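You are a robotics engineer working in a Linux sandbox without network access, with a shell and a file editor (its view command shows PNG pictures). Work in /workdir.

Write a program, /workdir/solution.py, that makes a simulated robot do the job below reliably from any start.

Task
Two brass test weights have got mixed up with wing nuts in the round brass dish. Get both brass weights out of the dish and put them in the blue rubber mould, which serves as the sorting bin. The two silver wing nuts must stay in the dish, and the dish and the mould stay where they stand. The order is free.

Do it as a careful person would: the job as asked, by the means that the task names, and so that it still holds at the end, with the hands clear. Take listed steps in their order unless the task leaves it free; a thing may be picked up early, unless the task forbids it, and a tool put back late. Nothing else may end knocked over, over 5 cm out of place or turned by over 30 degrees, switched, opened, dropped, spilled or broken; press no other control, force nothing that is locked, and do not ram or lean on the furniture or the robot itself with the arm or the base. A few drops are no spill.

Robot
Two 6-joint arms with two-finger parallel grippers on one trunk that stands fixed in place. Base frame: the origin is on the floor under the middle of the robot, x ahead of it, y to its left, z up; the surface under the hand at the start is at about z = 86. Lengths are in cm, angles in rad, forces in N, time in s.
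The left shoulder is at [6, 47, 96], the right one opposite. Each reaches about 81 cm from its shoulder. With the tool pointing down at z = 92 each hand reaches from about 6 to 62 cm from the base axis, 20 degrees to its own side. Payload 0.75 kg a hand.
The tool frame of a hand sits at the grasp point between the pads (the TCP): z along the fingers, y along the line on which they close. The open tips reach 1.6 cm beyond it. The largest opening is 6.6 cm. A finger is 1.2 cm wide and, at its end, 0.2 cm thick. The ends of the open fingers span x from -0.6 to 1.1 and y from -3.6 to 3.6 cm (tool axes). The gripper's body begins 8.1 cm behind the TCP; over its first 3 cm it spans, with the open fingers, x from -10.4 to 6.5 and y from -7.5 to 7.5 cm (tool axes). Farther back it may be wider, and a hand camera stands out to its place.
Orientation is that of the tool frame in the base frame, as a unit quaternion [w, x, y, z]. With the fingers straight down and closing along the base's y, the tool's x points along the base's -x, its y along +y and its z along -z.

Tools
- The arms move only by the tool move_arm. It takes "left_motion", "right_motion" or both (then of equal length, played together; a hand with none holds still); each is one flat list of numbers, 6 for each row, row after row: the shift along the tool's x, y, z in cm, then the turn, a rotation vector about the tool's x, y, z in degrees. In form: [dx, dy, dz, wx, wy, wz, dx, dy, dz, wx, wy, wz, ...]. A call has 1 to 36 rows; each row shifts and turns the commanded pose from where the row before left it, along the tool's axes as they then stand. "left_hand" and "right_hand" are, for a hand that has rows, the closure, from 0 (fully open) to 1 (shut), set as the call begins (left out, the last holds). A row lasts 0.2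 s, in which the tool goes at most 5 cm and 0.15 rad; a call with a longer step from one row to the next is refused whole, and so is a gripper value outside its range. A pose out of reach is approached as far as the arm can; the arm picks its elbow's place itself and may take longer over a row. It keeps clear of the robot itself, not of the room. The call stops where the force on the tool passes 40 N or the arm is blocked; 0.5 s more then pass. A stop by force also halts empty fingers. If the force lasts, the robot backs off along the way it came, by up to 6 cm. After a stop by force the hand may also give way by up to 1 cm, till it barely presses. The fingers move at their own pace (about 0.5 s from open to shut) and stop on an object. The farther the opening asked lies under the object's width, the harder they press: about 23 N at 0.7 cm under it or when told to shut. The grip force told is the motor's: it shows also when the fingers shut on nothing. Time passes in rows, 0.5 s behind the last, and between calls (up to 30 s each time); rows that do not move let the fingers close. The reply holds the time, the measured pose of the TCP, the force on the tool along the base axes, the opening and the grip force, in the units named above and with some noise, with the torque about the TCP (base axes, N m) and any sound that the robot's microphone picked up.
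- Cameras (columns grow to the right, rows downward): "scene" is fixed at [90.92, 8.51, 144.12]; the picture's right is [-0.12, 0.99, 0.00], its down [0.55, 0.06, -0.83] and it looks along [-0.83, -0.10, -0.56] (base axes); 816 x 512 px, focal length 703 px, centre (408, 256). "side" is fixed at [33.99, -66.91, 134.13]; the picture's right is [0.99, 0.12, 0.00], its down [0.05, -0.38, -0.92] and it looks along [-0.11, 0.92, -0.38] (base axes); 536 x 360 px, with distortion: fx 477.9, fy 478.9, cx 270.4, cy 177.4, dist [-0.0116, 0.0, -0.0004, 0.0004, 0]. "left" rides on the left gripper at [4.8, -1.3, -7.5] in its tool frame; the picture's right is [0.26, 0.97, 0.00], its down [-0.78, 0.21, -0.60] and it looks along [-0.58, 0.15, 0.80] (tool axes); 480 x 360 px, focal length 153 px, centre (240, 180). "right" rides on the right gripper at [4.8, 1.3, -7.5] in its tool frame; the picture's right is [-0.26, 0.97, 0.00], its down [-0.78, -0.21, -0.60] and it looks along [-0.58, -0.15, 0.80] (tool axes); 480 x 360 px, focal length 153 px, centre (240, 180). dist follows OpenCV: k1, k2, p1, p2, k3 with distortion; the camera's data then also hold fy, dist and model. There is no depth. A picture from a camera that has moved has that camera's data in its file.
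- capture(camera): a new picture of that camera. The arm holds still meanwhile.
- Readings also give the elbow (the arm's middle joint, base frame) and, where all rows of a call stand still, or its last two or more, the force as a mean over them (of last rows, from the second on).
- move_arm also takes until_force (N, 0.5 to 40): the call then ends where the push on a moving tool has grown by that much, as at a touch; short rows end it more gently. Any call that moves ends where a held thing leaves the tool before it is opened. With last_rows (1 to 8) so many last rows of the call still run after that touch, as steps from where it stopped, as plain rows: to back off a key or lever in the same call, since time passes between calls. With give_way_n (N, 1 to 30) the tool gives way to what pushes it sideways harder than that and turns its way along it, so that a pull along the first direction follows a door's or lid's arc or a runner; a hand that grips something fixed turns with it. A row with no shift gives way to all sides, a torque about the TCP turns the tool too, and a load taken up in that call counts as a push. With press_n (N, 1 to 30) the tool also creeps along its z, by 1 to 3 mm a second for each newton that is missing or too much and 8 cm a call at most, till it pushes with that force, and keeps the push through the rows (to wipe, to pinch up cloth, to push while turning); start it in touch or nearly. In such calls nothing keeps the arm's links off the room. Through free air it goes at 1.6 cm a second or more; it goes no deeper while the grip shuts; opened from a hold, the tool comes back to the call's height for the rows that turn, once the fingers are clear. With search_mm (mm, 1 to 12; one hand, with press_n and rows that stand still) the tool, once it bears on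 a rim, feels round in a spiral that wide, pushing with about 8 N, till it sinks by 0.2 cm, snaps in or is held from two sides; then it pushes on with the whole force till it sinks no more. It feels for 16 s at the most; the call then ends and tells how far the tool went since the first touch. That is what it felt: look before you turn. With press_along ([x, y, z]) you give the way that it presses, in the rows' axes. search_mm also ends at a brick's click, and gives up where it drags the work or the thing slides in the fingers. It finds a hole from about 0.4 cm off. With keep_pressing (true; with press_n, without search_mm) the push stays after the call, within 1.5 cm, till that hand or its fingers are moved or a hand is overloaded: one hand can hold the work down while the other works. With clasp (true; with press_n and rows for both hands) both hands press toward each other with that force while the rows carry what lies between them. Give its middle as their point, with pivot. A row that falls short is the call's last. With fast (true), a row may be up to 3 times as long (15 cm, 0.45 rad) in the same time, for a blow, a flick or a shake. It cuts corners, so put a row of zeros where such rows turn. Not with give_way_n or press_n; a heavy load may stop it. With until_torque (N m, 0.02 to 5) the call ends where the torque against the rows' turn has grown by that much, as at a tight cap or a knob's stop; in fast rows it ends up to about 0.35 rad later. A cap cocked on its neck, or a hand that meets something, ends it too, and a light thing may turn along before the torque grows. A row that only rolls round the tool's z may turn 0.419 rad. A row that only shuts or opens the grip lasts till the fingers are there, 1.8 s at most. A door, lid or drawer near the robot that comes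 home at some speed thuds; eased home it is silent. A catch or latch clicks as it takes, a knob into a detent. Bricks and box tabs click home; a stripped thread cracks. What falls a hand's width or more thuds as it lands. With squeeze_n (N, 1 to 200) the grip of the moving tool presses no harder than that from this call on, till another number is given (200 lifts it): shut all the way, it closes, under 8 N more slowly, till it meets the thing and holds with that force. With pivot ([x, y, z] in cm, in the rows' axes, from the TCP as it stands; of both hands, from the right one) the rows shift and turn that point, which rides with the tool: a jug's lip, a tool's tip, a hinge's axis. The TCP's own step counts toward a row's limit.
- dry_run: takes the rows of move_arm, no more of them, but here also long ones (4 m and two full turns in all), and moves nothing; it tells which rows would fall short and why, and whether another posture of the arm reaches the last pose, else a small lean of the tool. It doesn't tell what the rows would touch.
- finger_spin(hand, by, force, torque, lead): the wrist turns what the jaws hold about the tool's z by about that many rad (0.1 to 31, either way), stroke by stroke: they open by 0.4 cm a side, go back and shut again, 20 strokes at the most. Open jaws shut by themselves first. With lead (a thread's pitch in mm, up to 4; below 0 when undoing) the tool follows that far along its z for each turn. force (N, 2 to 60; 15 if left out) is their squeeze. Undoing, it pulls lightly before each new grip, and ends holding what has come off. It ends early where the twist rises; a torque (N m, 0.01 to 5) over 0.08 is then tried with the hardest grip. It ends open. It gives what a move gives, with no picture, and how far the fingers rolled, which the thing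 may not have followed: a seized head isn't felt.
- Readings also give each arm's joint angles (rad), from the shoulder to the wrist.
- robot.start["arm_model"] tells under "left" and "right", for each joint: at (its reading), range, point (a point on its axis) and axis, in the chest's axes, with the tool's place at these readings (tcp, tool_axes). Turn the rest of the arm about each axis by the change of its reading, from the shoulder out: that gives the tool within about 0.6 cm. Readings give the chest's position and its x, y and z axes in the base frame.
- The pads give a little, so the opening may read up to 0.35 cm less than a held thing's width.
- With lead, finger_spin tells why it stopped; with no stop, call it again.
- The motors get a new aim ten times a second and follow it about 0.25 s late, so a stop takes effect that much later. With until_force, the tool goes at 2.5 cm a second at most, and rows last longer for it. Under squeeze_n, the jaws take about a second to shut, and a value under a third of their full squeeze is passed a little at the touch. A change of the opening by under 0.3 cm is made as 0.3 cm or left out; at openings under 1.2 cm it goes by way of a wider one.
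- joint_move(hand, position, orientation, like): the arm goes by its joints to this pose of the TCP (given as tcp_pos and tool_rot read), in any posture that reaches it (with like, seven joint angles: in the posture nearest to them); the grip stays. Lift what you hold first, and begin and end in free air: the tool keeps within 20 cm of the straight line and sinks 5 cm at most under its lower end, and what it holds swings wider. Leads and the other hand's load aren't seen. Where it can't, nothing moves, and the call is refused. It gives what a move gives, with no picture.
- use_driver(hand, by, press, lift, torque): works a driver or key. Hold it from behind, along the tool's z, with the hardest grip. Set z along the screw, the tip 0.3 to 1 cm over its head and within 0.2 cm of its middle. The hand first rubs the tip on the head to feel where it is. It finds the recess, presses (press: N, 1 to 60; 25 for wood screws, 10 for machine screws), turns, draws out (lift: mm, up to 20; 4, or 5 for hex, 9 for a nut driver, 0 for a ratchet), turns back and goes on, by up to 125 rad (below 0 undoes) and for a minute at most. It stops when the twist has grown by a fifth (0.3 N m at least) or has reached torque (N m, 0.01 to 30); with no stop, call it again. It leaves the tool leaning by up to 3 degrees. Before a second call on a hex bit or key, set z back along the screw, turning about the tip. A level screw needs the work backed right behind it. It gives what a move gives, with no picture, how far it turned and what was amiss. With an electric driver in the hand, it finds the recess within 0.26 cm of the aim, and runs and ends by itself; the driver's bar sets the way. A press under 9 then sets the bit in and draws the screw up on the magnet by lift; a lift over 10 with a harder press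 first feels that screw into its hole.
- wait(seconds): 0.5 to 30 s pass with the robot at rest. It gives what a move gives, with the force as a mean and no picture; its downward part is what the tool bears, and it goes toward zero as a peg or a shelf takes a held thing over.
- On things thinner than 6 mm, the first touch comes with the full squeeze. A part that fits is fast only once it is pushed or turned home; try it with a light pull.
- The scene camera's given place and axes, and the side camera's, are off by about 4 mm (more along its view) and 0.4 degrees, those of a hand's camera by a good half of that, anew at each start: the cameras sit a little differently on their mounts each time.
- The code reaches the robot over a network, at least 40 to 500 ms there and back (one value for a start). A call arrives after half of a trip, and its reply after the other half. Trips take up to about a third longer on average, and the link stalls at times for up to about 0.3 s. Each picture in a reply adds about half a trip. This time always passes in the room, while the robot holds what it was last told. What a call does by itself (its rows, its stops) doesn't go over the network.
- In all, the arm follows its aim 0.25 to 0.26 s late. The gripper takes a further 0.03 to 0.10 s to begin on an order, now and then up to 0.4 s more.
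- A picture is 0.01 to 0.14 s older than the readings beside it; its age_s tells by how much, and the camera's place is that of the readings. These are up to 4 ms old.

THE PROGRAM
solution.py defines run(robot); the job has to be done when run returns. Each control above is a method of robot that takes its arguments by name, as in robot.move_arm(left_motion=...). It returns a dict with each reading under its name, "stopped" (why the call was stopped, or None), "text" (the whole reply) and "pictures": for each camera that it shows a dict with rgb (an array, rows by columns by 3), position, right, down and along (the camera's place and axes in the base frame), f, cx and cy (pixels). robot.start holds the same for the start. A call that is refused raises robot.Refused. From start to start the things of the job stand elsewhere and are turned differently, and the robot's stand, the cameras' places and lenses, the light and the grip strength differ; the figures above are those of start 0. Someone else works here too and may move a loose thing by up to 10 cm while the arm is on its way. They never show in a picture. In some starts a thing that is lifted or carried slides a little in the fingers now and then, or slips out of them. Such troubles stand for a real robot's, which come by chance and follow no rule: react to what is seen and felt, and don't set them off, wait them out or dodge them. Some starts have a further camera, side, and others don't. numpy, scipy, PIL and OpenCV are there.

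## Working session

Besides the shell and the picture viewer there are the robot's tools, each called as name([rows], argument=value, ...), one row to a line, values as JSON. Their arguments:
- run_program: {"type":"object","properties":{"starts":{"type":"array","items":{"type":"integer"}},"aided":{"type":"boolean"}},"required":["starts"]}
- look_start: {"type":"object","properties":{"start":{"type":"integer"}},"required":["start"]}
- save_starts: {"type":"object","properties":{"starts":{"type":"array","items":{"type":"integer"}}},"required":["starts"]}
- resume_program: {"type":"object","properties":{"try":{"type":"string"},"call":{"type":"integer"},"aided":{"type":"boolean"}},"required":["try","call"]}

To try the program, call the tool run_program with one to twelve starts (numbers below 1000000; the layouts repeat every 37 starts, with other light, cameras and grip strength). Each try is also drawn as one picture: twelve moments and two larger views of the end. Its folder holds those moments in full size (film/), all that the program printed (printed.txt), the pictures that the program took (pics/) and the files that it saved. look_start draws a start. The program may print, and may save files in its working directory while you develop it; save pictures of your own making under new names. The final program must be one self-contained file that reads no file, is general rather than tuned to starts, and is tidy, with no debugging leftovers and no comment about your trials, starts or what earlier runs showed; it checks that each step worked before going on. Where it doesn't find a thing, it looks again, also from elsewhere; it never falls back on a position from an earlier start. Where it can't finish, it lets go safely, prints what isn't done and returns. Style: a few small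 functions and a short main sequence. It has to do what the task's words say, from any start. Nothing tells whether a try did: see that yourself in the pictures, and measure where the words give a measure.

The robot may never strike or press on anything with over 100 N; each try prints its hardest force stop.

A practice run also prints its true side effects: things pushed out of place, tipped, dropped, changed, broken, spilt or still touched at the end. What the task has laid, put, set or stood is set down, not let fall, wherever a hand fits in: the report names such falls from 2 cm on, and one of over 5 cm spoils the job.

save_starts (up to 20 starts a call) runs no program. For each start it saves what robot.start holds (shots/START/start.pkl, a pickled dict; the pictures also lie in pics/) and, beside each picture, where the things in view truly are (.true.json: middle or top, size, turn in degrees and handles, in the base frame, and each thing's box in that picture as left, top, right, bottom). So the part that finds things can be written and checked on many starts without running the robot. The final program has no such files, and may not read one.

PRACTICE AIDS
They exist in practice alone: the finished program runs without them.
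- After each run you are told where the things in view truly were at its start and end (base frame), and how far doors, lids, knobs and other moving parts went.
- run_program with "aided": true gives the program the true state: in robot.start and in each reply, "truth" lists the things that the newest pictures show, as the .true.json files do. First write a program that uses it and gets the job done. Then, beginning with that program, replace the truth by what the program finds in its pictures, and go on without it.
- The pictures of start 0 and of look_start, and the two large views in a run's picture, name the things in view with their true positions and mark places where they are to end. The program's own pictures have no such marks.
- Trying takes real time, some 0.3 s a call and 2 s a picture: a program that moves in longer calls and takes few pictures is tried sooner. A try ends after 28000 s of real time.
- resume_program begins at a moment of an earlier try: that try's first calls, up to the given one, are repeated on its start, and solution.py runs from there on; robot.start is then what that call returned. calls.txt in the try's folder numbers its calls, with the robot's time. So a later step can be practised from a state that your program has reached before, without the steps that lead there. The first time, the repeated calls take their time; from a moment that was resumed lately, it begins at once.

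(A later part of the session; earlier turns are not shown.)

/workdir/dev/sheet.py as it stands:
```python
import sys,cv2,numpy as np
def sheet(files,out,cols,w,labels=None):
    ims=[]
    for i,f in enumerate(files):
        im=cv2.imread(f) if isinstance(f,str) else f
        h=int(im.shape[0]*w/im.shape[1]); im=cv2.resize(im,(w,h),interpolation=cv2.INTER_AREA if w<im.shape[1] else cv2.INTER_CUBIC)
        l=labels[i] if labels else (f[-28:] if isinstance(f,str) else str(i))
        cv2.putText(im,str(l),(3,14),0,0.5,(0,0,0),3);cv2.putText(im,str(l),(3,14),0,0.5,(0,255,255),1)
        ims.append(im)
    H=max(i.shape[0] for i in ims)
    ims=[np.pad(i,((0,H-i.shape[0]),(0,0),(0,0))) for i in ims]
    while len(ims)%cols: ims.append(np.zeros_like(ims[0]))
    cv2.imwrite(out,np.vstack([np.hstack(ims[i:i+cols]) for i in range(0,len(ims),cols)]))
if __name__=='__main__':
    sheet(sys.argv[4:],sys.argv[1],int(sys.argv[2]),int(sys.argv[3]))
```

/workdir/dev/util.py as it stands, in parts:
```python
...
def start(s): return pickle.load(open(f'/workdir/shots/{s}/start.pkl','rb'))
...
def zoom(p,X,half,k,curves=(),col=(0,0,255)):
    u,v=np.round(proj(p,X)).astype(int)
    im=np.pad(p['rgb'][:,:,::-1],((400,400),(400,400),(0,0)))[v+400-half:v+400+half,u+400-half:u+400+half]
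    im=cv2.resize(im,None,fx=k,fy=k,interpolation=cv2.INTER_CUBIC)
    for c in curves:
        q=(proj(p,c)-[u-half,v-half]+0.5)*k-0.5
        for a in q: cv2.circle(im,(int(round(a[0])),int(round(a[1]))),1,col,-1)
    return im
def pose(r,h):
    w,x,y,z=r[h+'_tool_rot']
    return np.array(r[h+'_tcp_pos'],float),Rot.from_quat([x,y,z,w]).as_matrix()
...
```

View /workdir/dev/a.png

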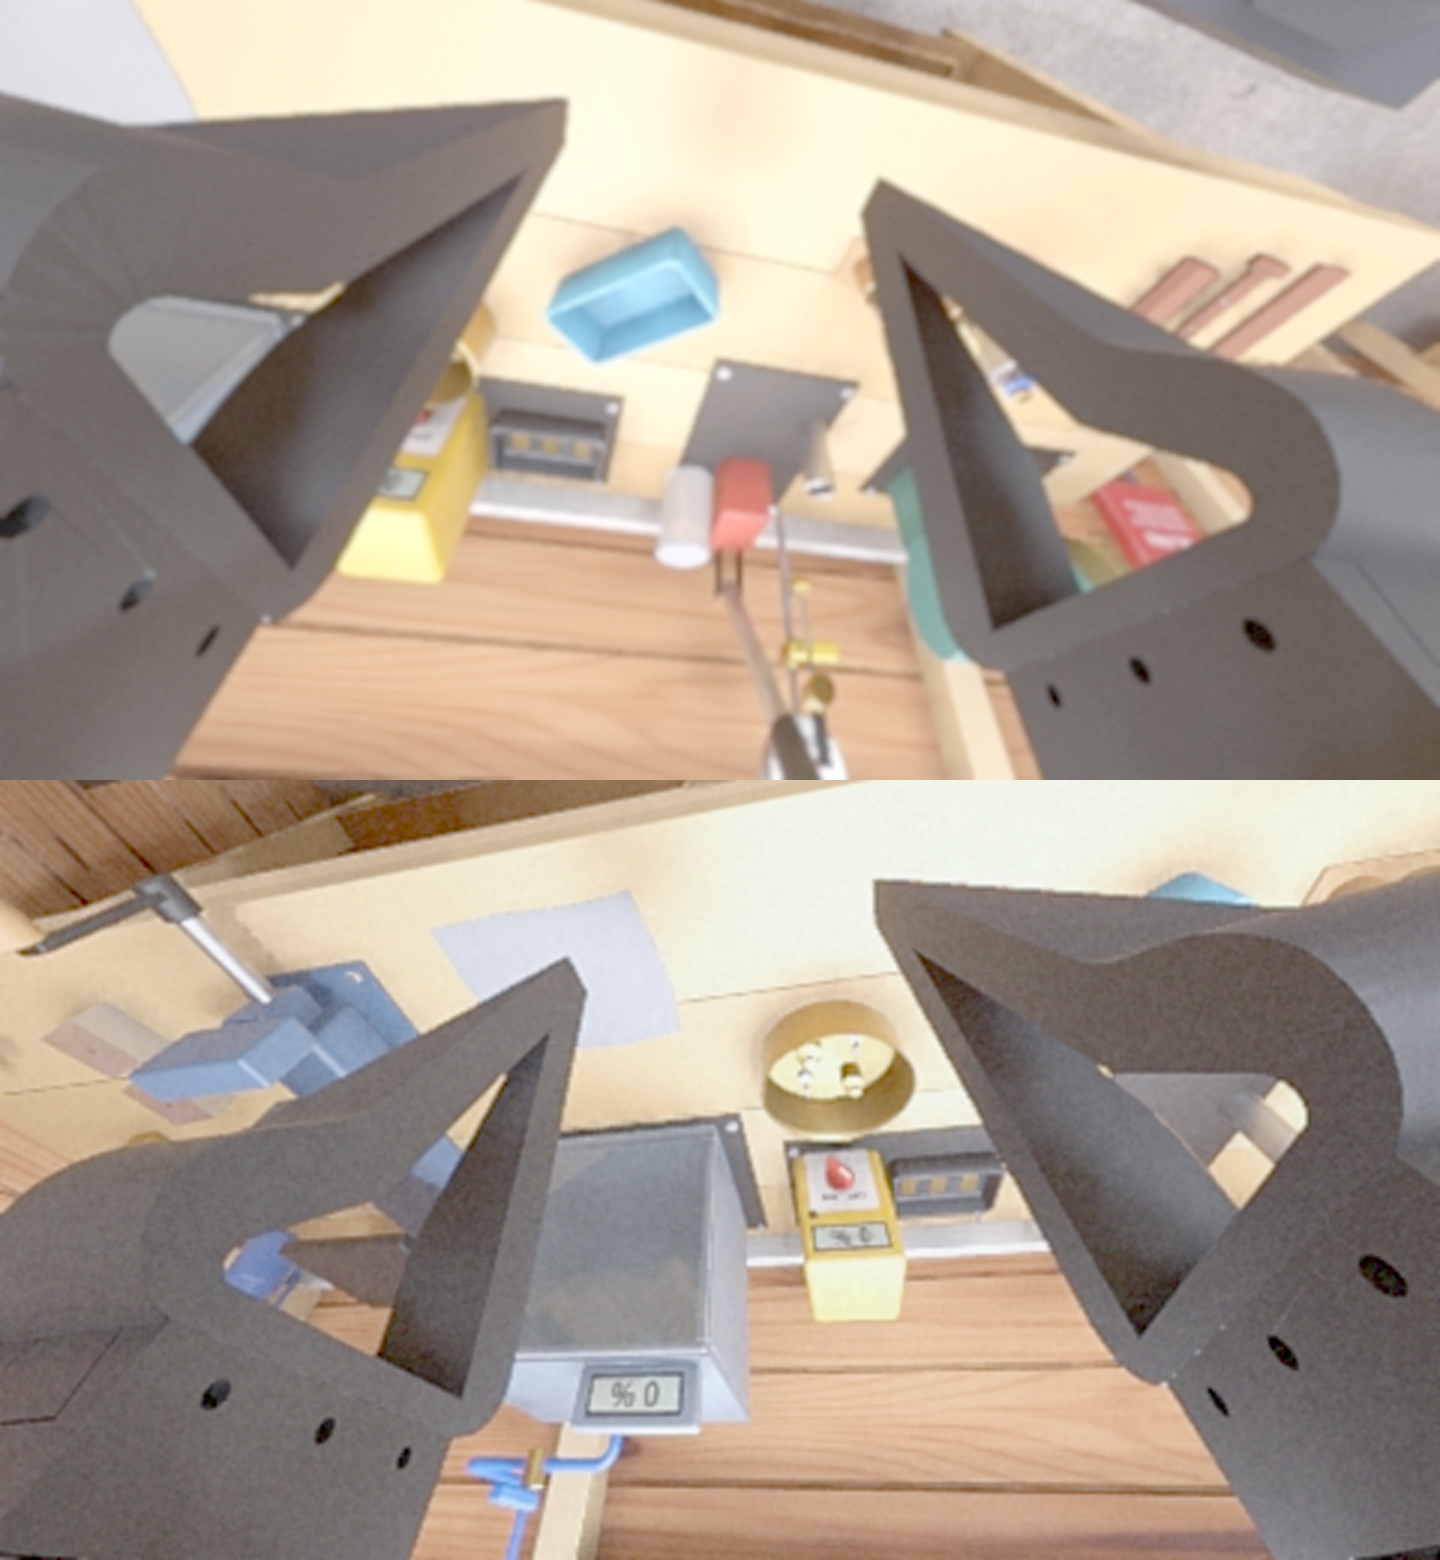

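```bash
cd /workdir/dev; cat > t3.py <<'E'
from util import *
np.set_printoptions(precision=3,suppress=True,linewidth=200)
M={'left':[],'right':[]}
for s in (0,1,2,7,10,24):
    D=pickle.load(open(f'../runs/005_start{s}/log.pkl','rb'))
    for a,e in zip(D['log'],D['log'][1:]):
        if e['kind']=='cap' and e['hand']!='scene' and a['kind']=='move':
            h=e['hand'];p=e['r']['pictures'][h];t,R=pose(a['r'],h)
            M[h].append(np.r_[R.T@(p['position']-t),R.T@p['right'],R.T@p['down'],R.T@p['along'],p['f']])
for h in M: print(h,np.median(M[h],0),'\n  sd',np.std(M[h],0))
m=np.median(M['right'],0);eye=m[:3];A=m[3:12].reshape(3,3)
def ray(u,v): return A.T@np.array([((u+.5)/3-240)/152.9,((v-780+.5)/3+100-180)/152.9,1])
def on(u,v,y): d=ray(u,v);return eye+d*(y-eye[1])/d[1]
for n,a,b in(('tip +x',(568,958),(876,881)),('tip -x',(586,992),(877,919)),('hole apex',(549,1032),(916,950)),('hole -x',(462,1396),(1139,1336)),('base -x',(505,1400),(1125,1365)),('base end',(452,1436),(1166,1384)),('+x kink',(350,1130),(1110,963)),('screw mid',(325,1430),(1283,1351))):
    print(n,on(*a,-3.3),on(*b,3.3))
for x in(2.0,2.3,2.6): d=ray(1262,909);print('outer edge',eye+d*(x-eye[0])/d[0])
for (u,v) in((1400,1100),(1340,985),(1250,935)): print('bulge',on(u,v,3.3))
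E
python3 t3.py
python3 - <<'E'
from util import *
# finger silhouettes seen from the fixed cameras, with a trial hull drawn in
def finger(w):
    P=[]
    for z,x0,x1,t in((1.6,-.35,.35,.1),(-2.2,-1.5,1.5,2.1),(-4,-2.4,2.4,2.2),(-5,-2,2,2.2)):
        for sg in(-1,1):
            for x in np.linspace(x0,x1,7): P+=[[x,sg*w/2,z],[x,sg*(w/2+t),z]]
    for x in(-1.9,1.9):
        for z in(-6.3,-8.8):
            for y in np.linspace(-7.5,7.5,16):P.append([x,y,z])
    for x,z in((-10.4,-9.8),(-9.3,-8.0),(-5.5,-10),(-6.7,-12.2)):
        for y in np.linspace(-2.2,2.2,5):P.append([x,y,z])
    P+=[[6.5,1.3,-8],[4.8,1.3,-7.5],[0,0,0]]
    return np.array(P)
ims=[]
for s,c,h in((0,'scene','left'),(0,'side','right'),(7,'scene','right'),(33,'scene','right'),(7,'side','left'),(21,'scene','left')):
    st=start(s);p=dict(st['pictures'][c]);t,R=pose(st,h);p['rgb']=(255*(p['rgb']/255.)**.55).astype(np.uint8)
    k=4 if c=='side' else 3
    ims.append(zoom(p,t+[0,0,6],int(320/k),k,[t+finger(6.6)@R.T]))
sheet(ims,'a.png',3,640)
E
```

```text
left [  4.693  -1.123  -7.515   0.256   0.967   0.     -0.776   0.205  -0.597  -0.577   0.152   0.802 152.9  ] 
  sd [0.065 0.025 0.052 0.001 0.    0.001 0.001 0.001 0.001 0.001 0.001 0.001 0.   ]
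right [  4.732   1.263  -7.524  -0.256   0.967   0.     -0.775  -0.205  -0.597  -0.577  -0.153   0.802 152.9  ] 
  sd [0.03  0.024 0.036 0.001 0.    0.001 0.001 0.001 0.001 0.001 0.001 0.001 0.   ]
tip +x [ 0.747 -3.3    1.525] [1.059 3.3   0.864]
tip -x [-0.198 -3.3    1.534] [0.225 3.3   0.972]
hole apex [ 0.301 -3.3   -0.601] [ 0.762  3.3   -1.297]
hole -x [-0.918 -3.3   -5.876] [ 0.08   3.3   -6.173]
base -x [-1.746 -3.3   -5.717] [-0.435  3.3   -6.209]
base end [-0.987 -3.3   -6.21 ] [ 0.03   3.3   -6.453]
+x kink [ 2.139 -3.3   -4.463] [ 2.682  3.3   -4.956]
screw mid [ 0.626 -3.3   -6.478] [ 1.395  3.3   -6.67 ]
outer edge [ 2.     5.361 -3.793]
outer edge [ 2.3    4.911 -4.202]
outer edge [ 2.6    4.461 -4.612]
bulge [ 2.944  3.3   -6.382]
bulge [ 3.226  3.3   -6.048]
bulge [ 3.248  3.3   -5.67 ]
```

View /workdir/dev/a.png

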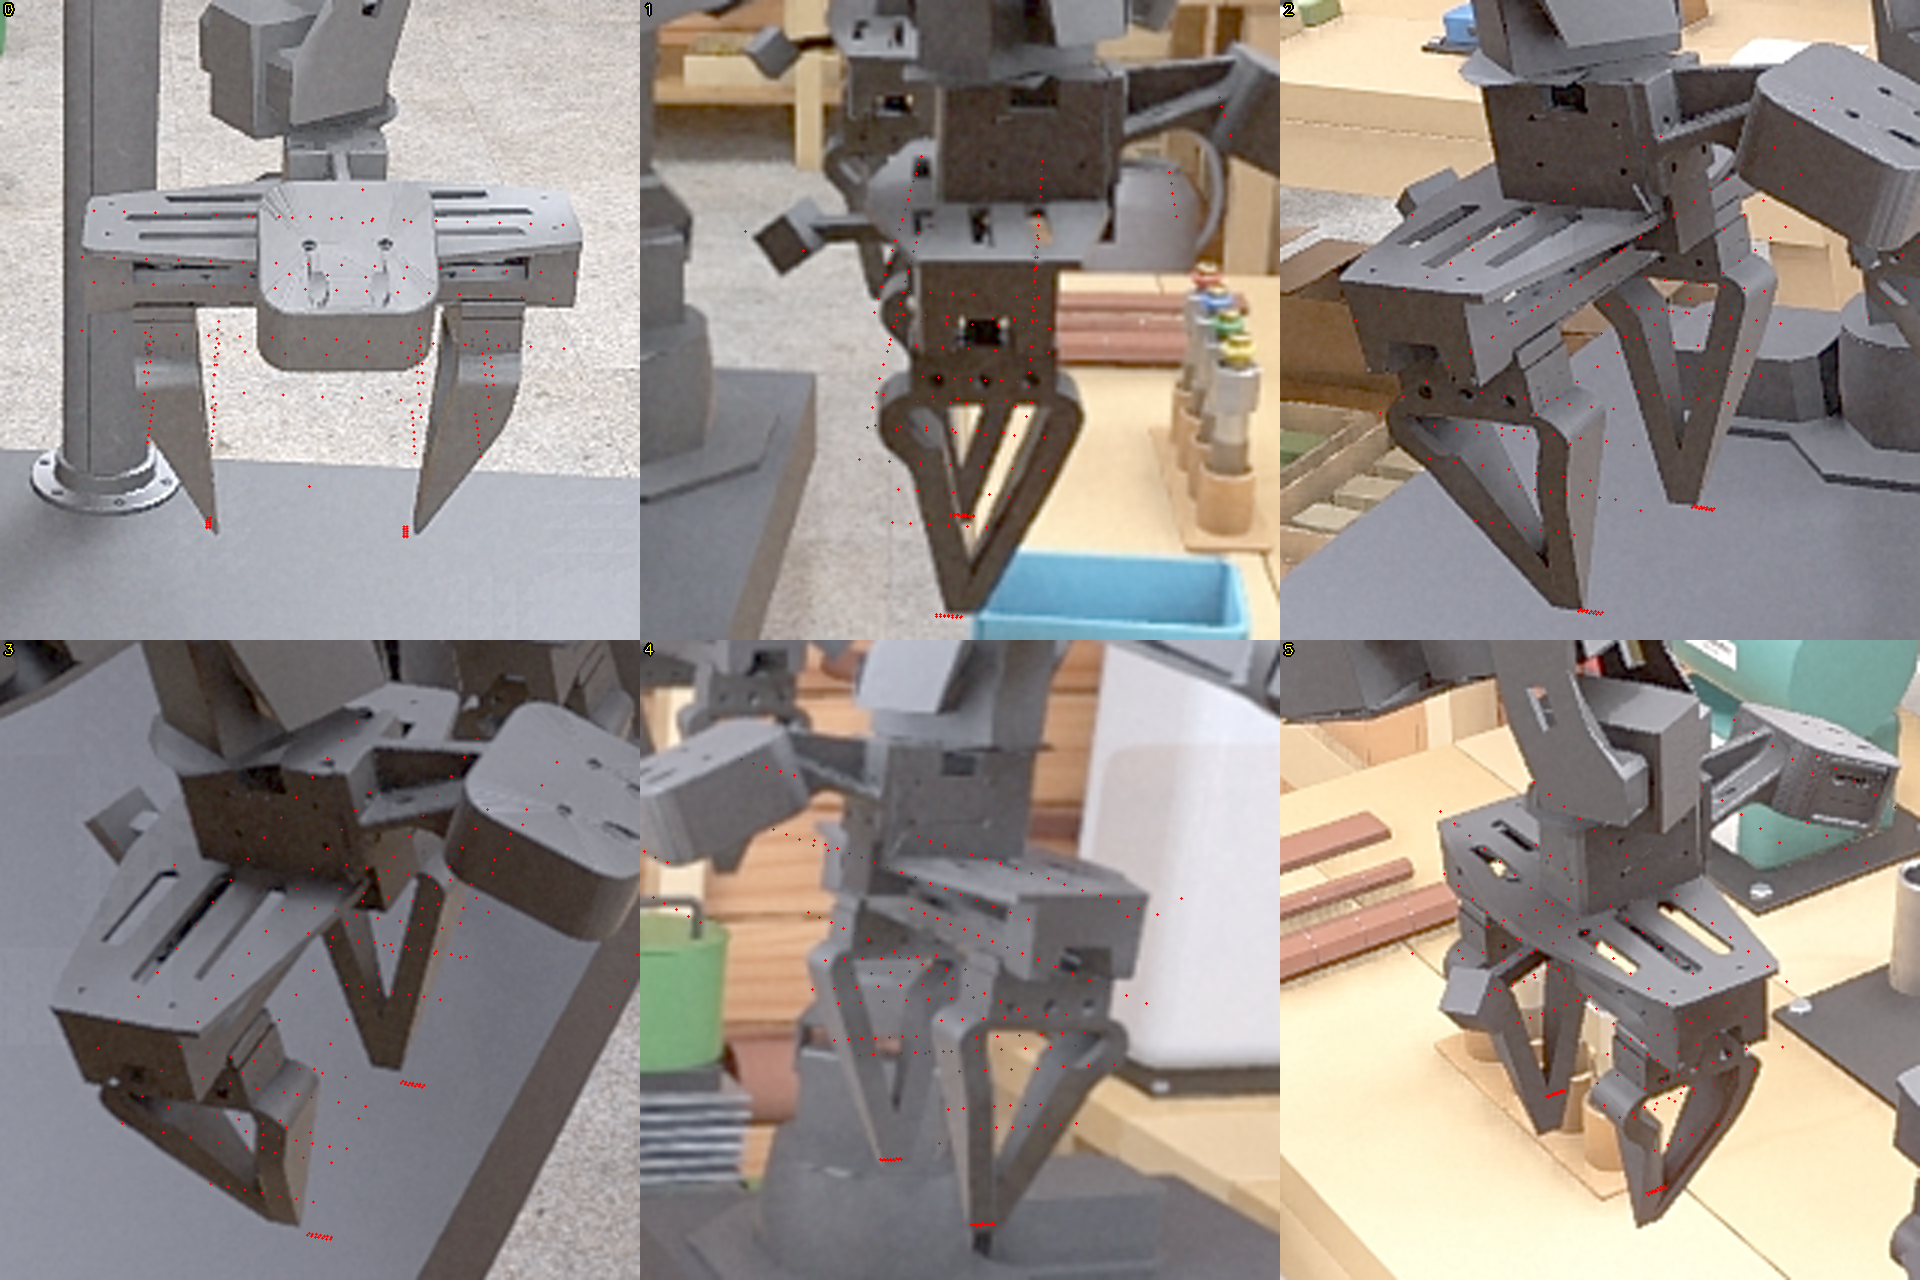

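```bash
cd /workdir; ls; ls dev runs; cat dev/perc.py; cat dev/util.py
```

```text
dev
pics
runs
shots
solution.py
start0
dev:
a.png
b.png
crop.py
fit0.py
lag.py
layouts.py
perc.py
sheet.py
summ.py
t1.py
t2.py
t3.py
util.py

runs:
003_start7
004_start3
005_start0
005_start1
005_start10
005_start2
005_start24
005_start7
import copy
import cv2
import numpy as np
from scipy.spatial.transform import Rotation

BENCH = 86.0
UP = np.array([0.0, 0.0, 1.0])
DISH_RIM_R, DISH_RIM_Z, DISH_FLOOR_R, DISH_FLOOR_Z = 6.8, 91.6, 6.35, 86.4
MOULD_HALF, MOULD_WALL, MOULD_CORNER, MOULD_TOP = np.array([6.5, 3.75]), 0.5, 1.0, 91.0
WEIGHTS = {"large": (1.3, 2.5, 3.6), "small": (1.1, 2.1, 3.2)}
BLURS = (5.0, 3.0, 1.6, 0.7)

def unit(v):
    return v / (np.linalg.norm(v, axis=-1, keepdims=True) + 1e-9)

def dot(a, b):
    return (a * b).sum(-1)

def vec(x, y, z):
    return np.stack(np.broadcast_arrays(x, y, z), -1).astype(float)

def heading(angle):
    return vec(np.cos(angle), np.sin(angle), 0)

class View:
    def __init__(self, picture, tcp=None):
        self.rgb, self.f = picture["rgb"], picture["f"]
        self.centre = complex(picture["cx"] - 0.5, picture["cy"] - 0.5)
        if "dist" in picture:
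            lens = np.array([[self.f, 0, picture["cx"]], [0, picture["fy"], picture["cy"]], [0, 0, 1]])
            ideal = lens.copy(); ideal[1, 1] = self.f
            self.rgb = cv2.undistort(self.rgb, lens, np.array(picture["dist"], float), None, ideal)
        self.eye = np.array(picture["position"], float)
        self.axes = np.array([picture["right"], picture["down"], picture["along"]], float)
        self.tcp = tcp
        light = cv2.GaussianBlur(np.log(self.rgb.astype(np.float32) + 25), (0, 0), 0.8)
        slope = (cv2.Sobel(light, -1, 1, 0) + 1j * cv2.Sobel(light, -1, 0, 1)) / 8
        size = np.sqrt((abs(slope) ** 2).sum(-1))
        field = (slope ** 2).sum(-1) / (size + 1e-4) / (cv2.GaussianBlur(size, (0, 0), 3) + 0.02)
        field = np.dstack([field.real, field.imag]).astype(np.float32)
        self.edges = [cv2.GaussianBlur(field, (0, 0), b) * np.sqrt(1 + b * b / 2) for b in BLURS]
        self.hsv = cv2.cvtColor(cv2.GaussianBlur(self.rgb, (0, 0), 1).astype(np.float32) / 255, cv2.COLOR_RGB2HSV)
        hue, sat, val = self.hsv.transpose(2, 0, 1)
        self.blue = ((abs(hue - 200) < 17) & (sat > 0.35) & (val > 0.15)).astype(np.float32)
        self.brass = ((abs(hue - 40) < 16) & (sat > 0.6) & (val > 0.1)).astype(np.float32)

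    def levelled(self, fix):
        turn = Rotation.from_rotvec(vec(fix[..., 1], fix[..., 2], 0)).as_matrix()
        view = copy.copy(self)
        view.eye = self.tcp + turn @ (self.eye - self.tcp) + fix[..., :1] * UP
        view.axes = self.axes @ np.swapaxes(turn, -1, -2)
        if fix.ndim > 1:
            view.eye = view.eye[:, None]
        return view

    def project(self, points):
        local = (points - self.eye) @ np.swapaxes(self.axes, -1, -2)
        depth = np.maximum(local[..., 2], 1e-3)
        return self.centre + self.f * (local[..., 0] + 1j * local[..., 1]) / depth

    def sample(self, image, pixels):
        x, y = (np.clip(part, -9, 9999).astype(np.float32) for part in (pixels.real, pixels.imag))
        return cv2.remap(image, x, y, cv2.INTER_LINEAR)

    def fit(self, outline, blur):
        points, tangents, visible = outline
        pixels = self.project(points)
        along = self.project(points + 0.01 * tangents) - pixels
        along = (along / (abs(along) + 1e-9)) ** 2
        field = self.sample(self.edges[blur], pixels)
        return (-(field[..., 0] * along.real + field[..., 1] * along.imag) * visible).mean(-1)

def join(*parts):
    points, tangents, visible = zip(*[np.broadcast_arrays(p, t, np.asarray(v)[..., None]) for p, t, v in parts])
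    return np.concatenate(points, -2), np.concatenate(tangents, -2), np.concatenate(visible, -2)[..., 0]

def through_rim(points, eye, dish):
    crossing = points + (eye - points) * ((DISH_RIM_Z - points[..., 2]) / (eye - points)[..., 2])[..., None]
    return np.linalg.norm(crossing[..., :2] - dish, axis=-1) < DISH_RIM_R - 0.1

def dish_outline(pose, eye):
    out = heading(np.linspace(0, 2 * np.pi, 48, endpoint=False))
    around = np.cross(UP, out)
    middle = vec(pose[:, :1], pose[:, 1:2], 0)
    floor = middle + DISH_FLOOR_R * out + DISH_FLOOR_Z * UP
    return join((middle + DISH_RIM_R * out + DISH_RIM_Z * UP, around, True),
                (floor, around, through_rim(floor, eye, middle[..., :2])))

def mould_outline(pose, eye):
    long, short = heading(pose[:, 2:3]), heading(pose[:, 2:3] + np.pi / 2)
    middle = vec(pose[:, :1], pose[:, 1:2], 0)
    parts = []
    for out, along, reach, length, count in ((short, long, *MOULD_HALF[::-1], 10), (long, short, *MOULD_HALF, 6)):
        steps = np.linspace(-1, 1, count)[:, None] * (length - MOULD_CORNER)
        for side in (-1, 1):
            foot = middle + side * reach * out + steps * along + BENCH * UP
            top = foot + (MOULD_TOP - BENCH) * UP
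            facing = dot(side * out, eye - foot) > 0
            parts += [(top, along, True), (foot, along, facing), (top - side * MOULD_WALL * out, along, True)]
    return join(*parts)

def weight_outline(foot, axis, size, eye):
    radius, body, height = WEIGHTS[size]
    foot, axis = foot[:, None], axis[..., None, :]
    across = unit(np.cross(axis, eye - foot))
    near = np.cross(across, axis)
    angles = np.linspace(0, 2 * np.pi, 24, endpoint=False)[:, None]
    out = np.cos(angles) * near + np.sin(angles) * across
    around = np.cross(axis, out)
    base, shoulder = foot + radius * out, foot + radius * out + body * axis
    facing = dot(out, eye - base) > 0
    knob = foot + 0.5 * out[:, ::2] + height * axis
    parts = [(base, around, facing | (dot(axis, eye - base) < 0)),
             (shoulder, around, facing | (dot(axis + 0.55 * out, eye - shoulder) > 0)),
             (knob, around[:, ::2], dot(axis, eye - knob) > 0)]
    cosine = np.minimum(radius / dot(near, eye - foot), 1)[..., None]
    steps = np.linspace(0.15, 0.85, 5)[:, None] * body
    for side in (-1, 1):
        edge = foot + radius * (cosine * near + side * np.sqrt(1 - cosine ** 2) * across)
        parts.append((edge + steps * axis, axis, cosine[..., 0] < 0.5))
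    return join(*parts)

def refine(score, guess, spread, blurs=(1, 1, 2, 2, 2, 3, 3, 3, 3, 3), count=400):
    rng = np.random.default_rng(0)
    mean, cov = np.array(guess, float), np.diag(np.square(spread))
    for blur in blurs:
        tries = rng.multivariate_normal(mean, cov, count)
        tries[0] = mean
        values = score(tries, blur)
        best = tries[np.argsort(-values)[:count // 12]]
        cov = 0.25 * cov + np.cov(best.T)
        mean = best.mean(0)
    return mean, score(mean[None], blurs[-1])[0]

def grid(*ranges):
    return np.stack(np.meshgrid(*[np.arange(*r) for r in ranges]), -1).reshape(-1, len(ranges))

def peaks(score, places, blur, count, apart):
    values = np.concatenate([score(places[i:i + 2000], blur) for i in range(0, len(places), 2000)])
    found = []
    while len(found) < count and np.isfinite(values.max()):
        found.append(places[values.argmax()])
        values[np.linalg.norm(places[:, :2] - found[-1][:2], axis=1) < apart] = -np.inf
    return found
import sys; sys.path.insert(0,'/workdir/dev')
from sheet import sheet
from layouts import truth
import json,cv2,numpy as np,pickle,glob,os
from scipy.spatial.transform import Rotation as Rot
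def proj(p,X):
    d=np.asarray(X,float)-p['position']
    z=d@p['along']
    return np.stack([p['cx']+p['f']*(d@p['right'])/z,p['cy']+p['f']*(d@p['down'])/z],-1)
def start(s): return pickle.load(open(f'/workdir/shots/{s}/start.pkl','rb'))
def circle(c,r,z,n=90):
    a=np.linspace(0,2*np.pi,n); return np.stack([c[0]+r*np.cos(a),c[1]+r*np.sin(a),np.full(n,z)],1)
def zoom(p,X,half,k,curves=(),col=(0,0,255)):
    u,v=np.round(proj(p,X)).astype(int)
    im=np.pad(p['rgb'][:,:,::-1],((400,400),(400,400),(0,0)))[v+400-half:v+400+half,u+400-half:u+400+half]
    im=cv2.resize(im,None,fx=k,fy=k,interpolation=cv2.INTER_CUBIC)
    for c in curves:
        q=(proj(p,c)-[u-half,v-half]+0.5)*k-0.5
        for a in q: cv2.circle(im,(int(round(a[0])),int(round(a[1]))),1,col,-1)
    return im
def pose(r,h):
    w,x,y,z=r[h+'_tool_rot']
    return np.array(r[h+'_tcp_pos'],float),Rot.from_quat([x,y,z,w]).as_matrix()
def fk(model,q,chest=np.array([0,0,96.])):
    p=np.array(model['tcp'],float);R=np.array(model['tool_axes'],float).T
    R=Rot.from_matrix(R).as_matrix()
    for j in range(6,-1,-1):
        a=np.array(model['axis'][j],float)
        if not a.any(): continue
        Q=Rot.from_rotvec(a/np.linalg.norm(a)*(q[j]-model['at'][j])).as_matrix();c=np.array(model['point'][j])
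        p=c+Q@(p-c);R=Q@R
    return p+chest,R
def ik(model,p,R,q0):
    from scipy.optimize import least_squares
    idx=[0,1,3,4,5,6]
    def f(x):
        q=np.zeros(7);q[idx]=x;a,A=fk(model,q)
        return np.r_[a-p,20*Rot.from_matrix(A@R.T).as_rotvec()]
    s=least_squares(f,np.array(q0)[idx]);q=np.zeros(7);q[idx]=s.x
    return q
def campose(st,h,p):
    ax=lambda q:np.array([q['right'],q['down'],q['along']])
    t0,R0=pose(st,h);p0=st['pictures'][h]
    R=Rot.from_matrix(ax(p).T@ax(p0)@R0).as_matrix()
    return p['position']-R@R0.T@(p0['position']-t0),R
```

```bash
cd /workdir; cat solution.py; cat dev/t1.py; cat dev/layouts.py; cat dev/sheet.py
```

```text
import numpy as np, pickle, time
from scipy.spatial.transform import Rotation as Rot
SH={'left':np.array([6,47,96.]),'right':np.array([6,-47,96.])}
def pose(r,h):
    w,x,y,z=r[h+'_tool_rot']
    return np.array(r[h+'_tcp_pos'],float),Rot.from_quat([x,y,z,w]).as_matrix()
def ori(yaw,pitch):
    return (Rot.from_euler('z',yaw,degrees=True)*Rot.from_euler('y',180-pitch,degrees=True)).as_matrix()
def rows(p0,R0,p1,R1,step=2.0,astep=0.12):
    rv=Rot.from_matrix(R0.T@R1).as_rotvec()
    n=int(max(1,np.ceil(np.linalg.norm(p1-p0)/step),np.ceil(np.linalg.norm(rv)/astep)))
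    out=[];R=R0
    for i in range(n):
        out+=list(R.T@(p1-p0)/n)+list(np.degrees(rv/n))
        R=R@Rot.from_rotvec(rv/n).as_matrix()
    return [float(v) for v in out]
def reach(h,p,yaw,pitch):
    while np.linalg.norm(p-20*ori(yaw,pitch)[:,2]-SH[h])>59.3 and pitch<60: pitch+=2
    return ori(yaw,pitch)
def run(robot):
    log=[]
    s=robot.start
    T={t['name']:t for t in s['truth']}
    rng=np.random.default_rng(int(abs(s['right_tcp_pos'][0])*1000))
    cmd={h:list(pose(s,h)) for h in SH}
    def go(h,p,R,tag,**k):
        p=np.array(p,float)
        r=robot.move_arm(**{h+'_motion':rows(*cmd[h],p,R)},**k)
        cmd[h]=[p,R]
        if r['stopped']: print(tag,r['stopped']); cmd[h]=list(pose(r,h))
        log.append(dict(kind='move',tag=tag,hand=h,cmd=(p,R),r=r)); return r
    def cap(c,tag):
        r=robot.capture(camera=c); log.append(dict(kind='cap',tag=tag,hand=c,r=r)); return r
    L=np.array(T['large test weight']['centre']);M=np.array(T['middle test weight']['centre']);B=np.array(T['soap mould']['centre'])
    D=(L+M)/2
    for name,C in (('dish',D),('mould',B)):
        h=min(SH,key=lambda h:np.linalg.norm(SH[h]-C))
        home=pose(s,h); sg=1 if h=='left' else -1
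        o='left' if h=='right' else 'right'
        go(o,[28,-sg*30,112],ori(sg*30,0),'park')
        az=np.degrees(np.arctan2(*(C-SH[h])[1::-1]))
        u=np.array([np.cos(np.radians(az)),np.sin(np.radians(az)),0])
        p=np.array([*(C-4*u)[:2],105]); go(h,p,reach(h,p,az,8),'high'); cap(h,name)
        for i,X in enumerate((L,M) if name=='dish' else (B,)):
            yaw=az+rng.uniform(-25,25)
            p=np.array([*(X-1*u)[:2],100.]); R=reach(h,p,yaw,rng.uniform(0,15)); go(h,p,R,'mid',**{h+'_hand':0.25}); cap(h,name)
            for z in (97,94):
                p=np.array([*X[:2],z]); R=reach(h,p,yaw,rng.uniform(0,15)) if z==97 else R; go(h,p,R,'low'); cap(h,name)
            p0=p+[0,0,2.5]-u
            for k in range(8):
                go(h,p0+rng.normal(size=3)*[0.7,0.7,0.7],R,'small')
            go(h,p+[0,0,5]-2*u,R,'up'); cap(h,name)
        cap('scene',name)
        go(h,[28,sg*30,112],ori(-sg*30,0),'park')
    pickle.dump(dict(start=s,log=log),open('log.pkl','wb'))
from util import *
from perc import *
import time
np.set_printoptions(precision=2,suppress=True,linewidth=200)
ims=[];L=[]
for s in (0,1,2,7,10,24):
    D=pickle.load(open(f'../runs/005_start{s}/log.pkl','rb'));T=truth(s)
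    W={k:np.array(T[n][0]['centre'][:2]) for k,n in(('large','large test weight'),('small','middle test weight'))}
    c=(W['large']+W['small'])/2;B=np.r_[T['soap mould'][0]['centre'][:2],np.radians(T['soap mould'][0]['yaw'])]
    caps=[e for e in D['log'] if e['kind']=='cap' and e['hand']!='scene']
    for i,e in enumerate(caps):
        h=e['hand'];p=e['r']['pictures'][h];tcp,R=campose(D['start'],h,p);v=View(p,tcp)
        outl,g,sp=(dish_outline,c,[1,1]) if e['tag']=='dish' else (mould_outline,B,[1,1,.08])
        def score(x,b):
            u=v.levelled(x[:,:3]);return u.fit(outl(x[:,3:],u.eye),b)-0.004*((x[:,:3]/[.6,.07,.07])**2).sum(1)
        t=time.time();x,val=refine(score,np.r_[0,0,0,g],[.6,.06,.06]+sp,blurs=(0,0,0,1,1,1,2,2,2,3,3,3,3,3,3),count=600);t=time.time()-t
        u=v.levelled(x[:3]);o=f"{s} {i:2d} {h[0]} z{tcp[2]:6.1f} pitch{np.degrees(np.arccos(-R[2,2])):3.0f} dz {x[0]:5.2f} rot {np.degrees(x[1:3])} d {x[3:5]-g[:2]} {val:.2f}"
        cv=[outl(x[None,3:],u.eye)]
        if e['tag']=='dish':
            for k in W:
                def sc(y,b):
                    P,Tn,V=weight_outline(vec(y[:,0],y[:,1],DISH_FLOOR_Z),UP,k,u.eye)
                    return u.fit((P,Tn,V&through_rim(P,u.eye,x[3:5])),b)
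                y,vv=refine(sc,W[k]-c+x[3:5],[.3,.3],blurs=(2,2,3,3,3,3),count=200)
                o+=f" {k} {y-x[3:5]-(W[k]-c)} {vv:.2f}";cv.append(weight_outline(vec(y[:1],y[1:2],DISH_FLOOR_Z),UP,k,u.eye))
        else: o+=f' yaw {np.degrees(x[5]-g[2]):.1f}'
        print(o)
        if i in(1,3,6,10) and s in (0,2,10,24):
            q=dict(p);q['position']=u.eye;q['right'],q['down'],q['along']=u.axes;q['cx']-=.5;q['cy']-=.5
            ims.append(zoom(q,np.r_[x[3:5],88],80,3,[P[0][V[0]>0] for P,_,V in cv],(255,0,255)));L.append(f'{s} {i}')
print(t)
sheet(ims,'a.png',4,480,L)
import pickle,json,glob,os,sys
import numpy as np
def truth(s):
    T={}
    for f in glob.glob(f'/workdir/shots/{s}/pics/*.true.json'):
        for t in json.load(open(f))['things']:
            T.setdefault(t['name'],[])
            if all(t['centre']!=u['centre'] for u in T[t['name']]): T[t['name']].append(t)
    return T
def tilt(d,z=88.6):
    for th in range(0,80):
        t=np.radians(th)
        if np.sqrt(60.3**2-(20*np.cos(t)+z-96)**2)+20*np.sin(t)>=d: return th
    return 99
if __name__=='__main__':
  for s in range(37):
    T=truth(s)
    L=np.array(T['large test weight'][0]['centre'][:2]);M=np.array(T['middle test weight'][0]['centre'][:2]);B=np.array(T['soap mould'][0]['centre'][:2])
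    yaw=np.radians(T['large test weight'][0]['yaw']); 
    inj=T['injector rack'][0]['centre'][:2] if 'injector rack' in T else None
    R=np.array([[np.cos(yaw),np.sin(yaw)],[-np.sin(yaw),np.cos(yaw)]])
    o=''
    for n,sh in(('R',(6,-47)),('L',(6,47))):
        o+=f' {n}: '+' '.join(f'{np.linalg.norm(p-sh):5.1f}({tilt(np.linalg.norm(p-sh)):2d})' for p in (L,M,B))
    ex=''
    if inj is not None:
        ex=f" bench: dish {np.round(R@((L+M)/2-inj),1)} mould {np.round(R@(B-inj),1)}"
        for k in('battery charger switch','blow booth door','injector tester pump lever'):
            if k in T: ex+=f" {k[:7]} {np.round(R@(np.array(T[k][0]['centre'][:2])-inj),1)}"
    print(f'{s:2d}',o,f"myaw {T['soap mould'][0]['yaw']%180:4.0f}",ex)
import sys,cv2,numpy as np
def sheet(files,out,cols,w,labels=None):
    ims=[]
    for i,f in enumerate(files):
        im=cv2.imread(f) if isinstance(f,str) else f
        h=int(im.shape[0]*w/im.shape[1]); im=cv2.resize(im,(w,h),interpolation=cv2.INTER_AREA if w<im.shape[1] else cv2.INTER_CUBIC)
        l=labels[i] if labels else (f[-28:] if isinstance(f,str) else str(i))
        cv2.putText(im,str(l),(3,14),0,0.5,(0,0,0),3);cv2.putText(im,str(l),(3,14),0,0.5,(0,255,255),1)
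        ims.append(im)
    H=max(i.shape[0] for i in ims)
    ims=[np.pad(i,((0,H-i.shape[0]),(0,0),(0,0))) for i in ims]
    while len(ims)%cols: ims.append(np.zeros_like(ims[0]))
    cv2.imwrite(out,np.vstack([np.hstack(ims[i:i+cols]) for i in range(0,len(ims),cols)]))
if __name__=='__main__':
    sheet(sys.argv[4:],sys.argv[1],int(sys.argv[2]),int(sys.argv[3]))
```

View /workdir/start0/pics/000_scene.png

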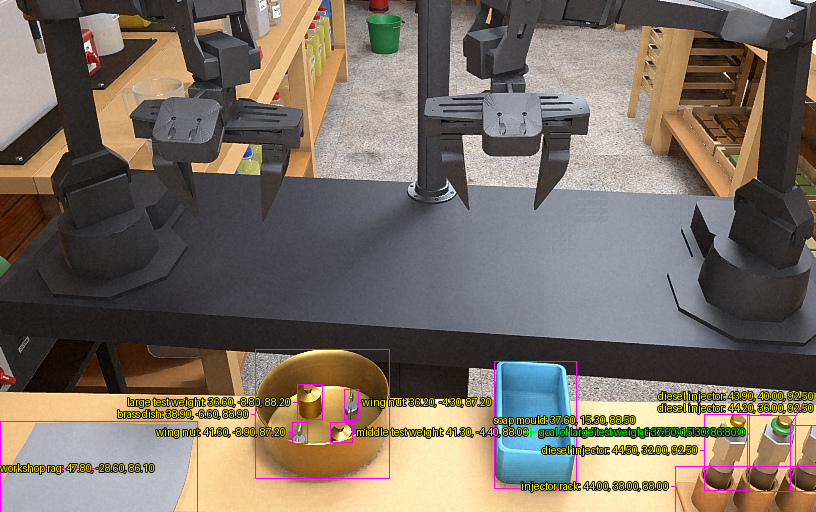

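```bash
cd /workdir/dev; cat > v1.py <<'E'
from util import *
ims=[];L=[]
for s,ii in ((0,(0,1,3)),(2,(0,5,7)),(10,(0,3,10))):
    D=pickle.load(open(f'../runs/005_start{s}/log.pkl','rb'))
    caps=[e for e in D['log'] if e['kind']=='cap' and e['hand']!='scene']
    for i in ii:
        ims.append(caps[i]['r']['pictures'][caps[i]['hand']]['rgb'][:,:,::-1].copy());L.append(f'{s} {i}')
sheet(ims,'a.png',3,600,L)
E
python3 v1.py
```

```text
(no output)
```

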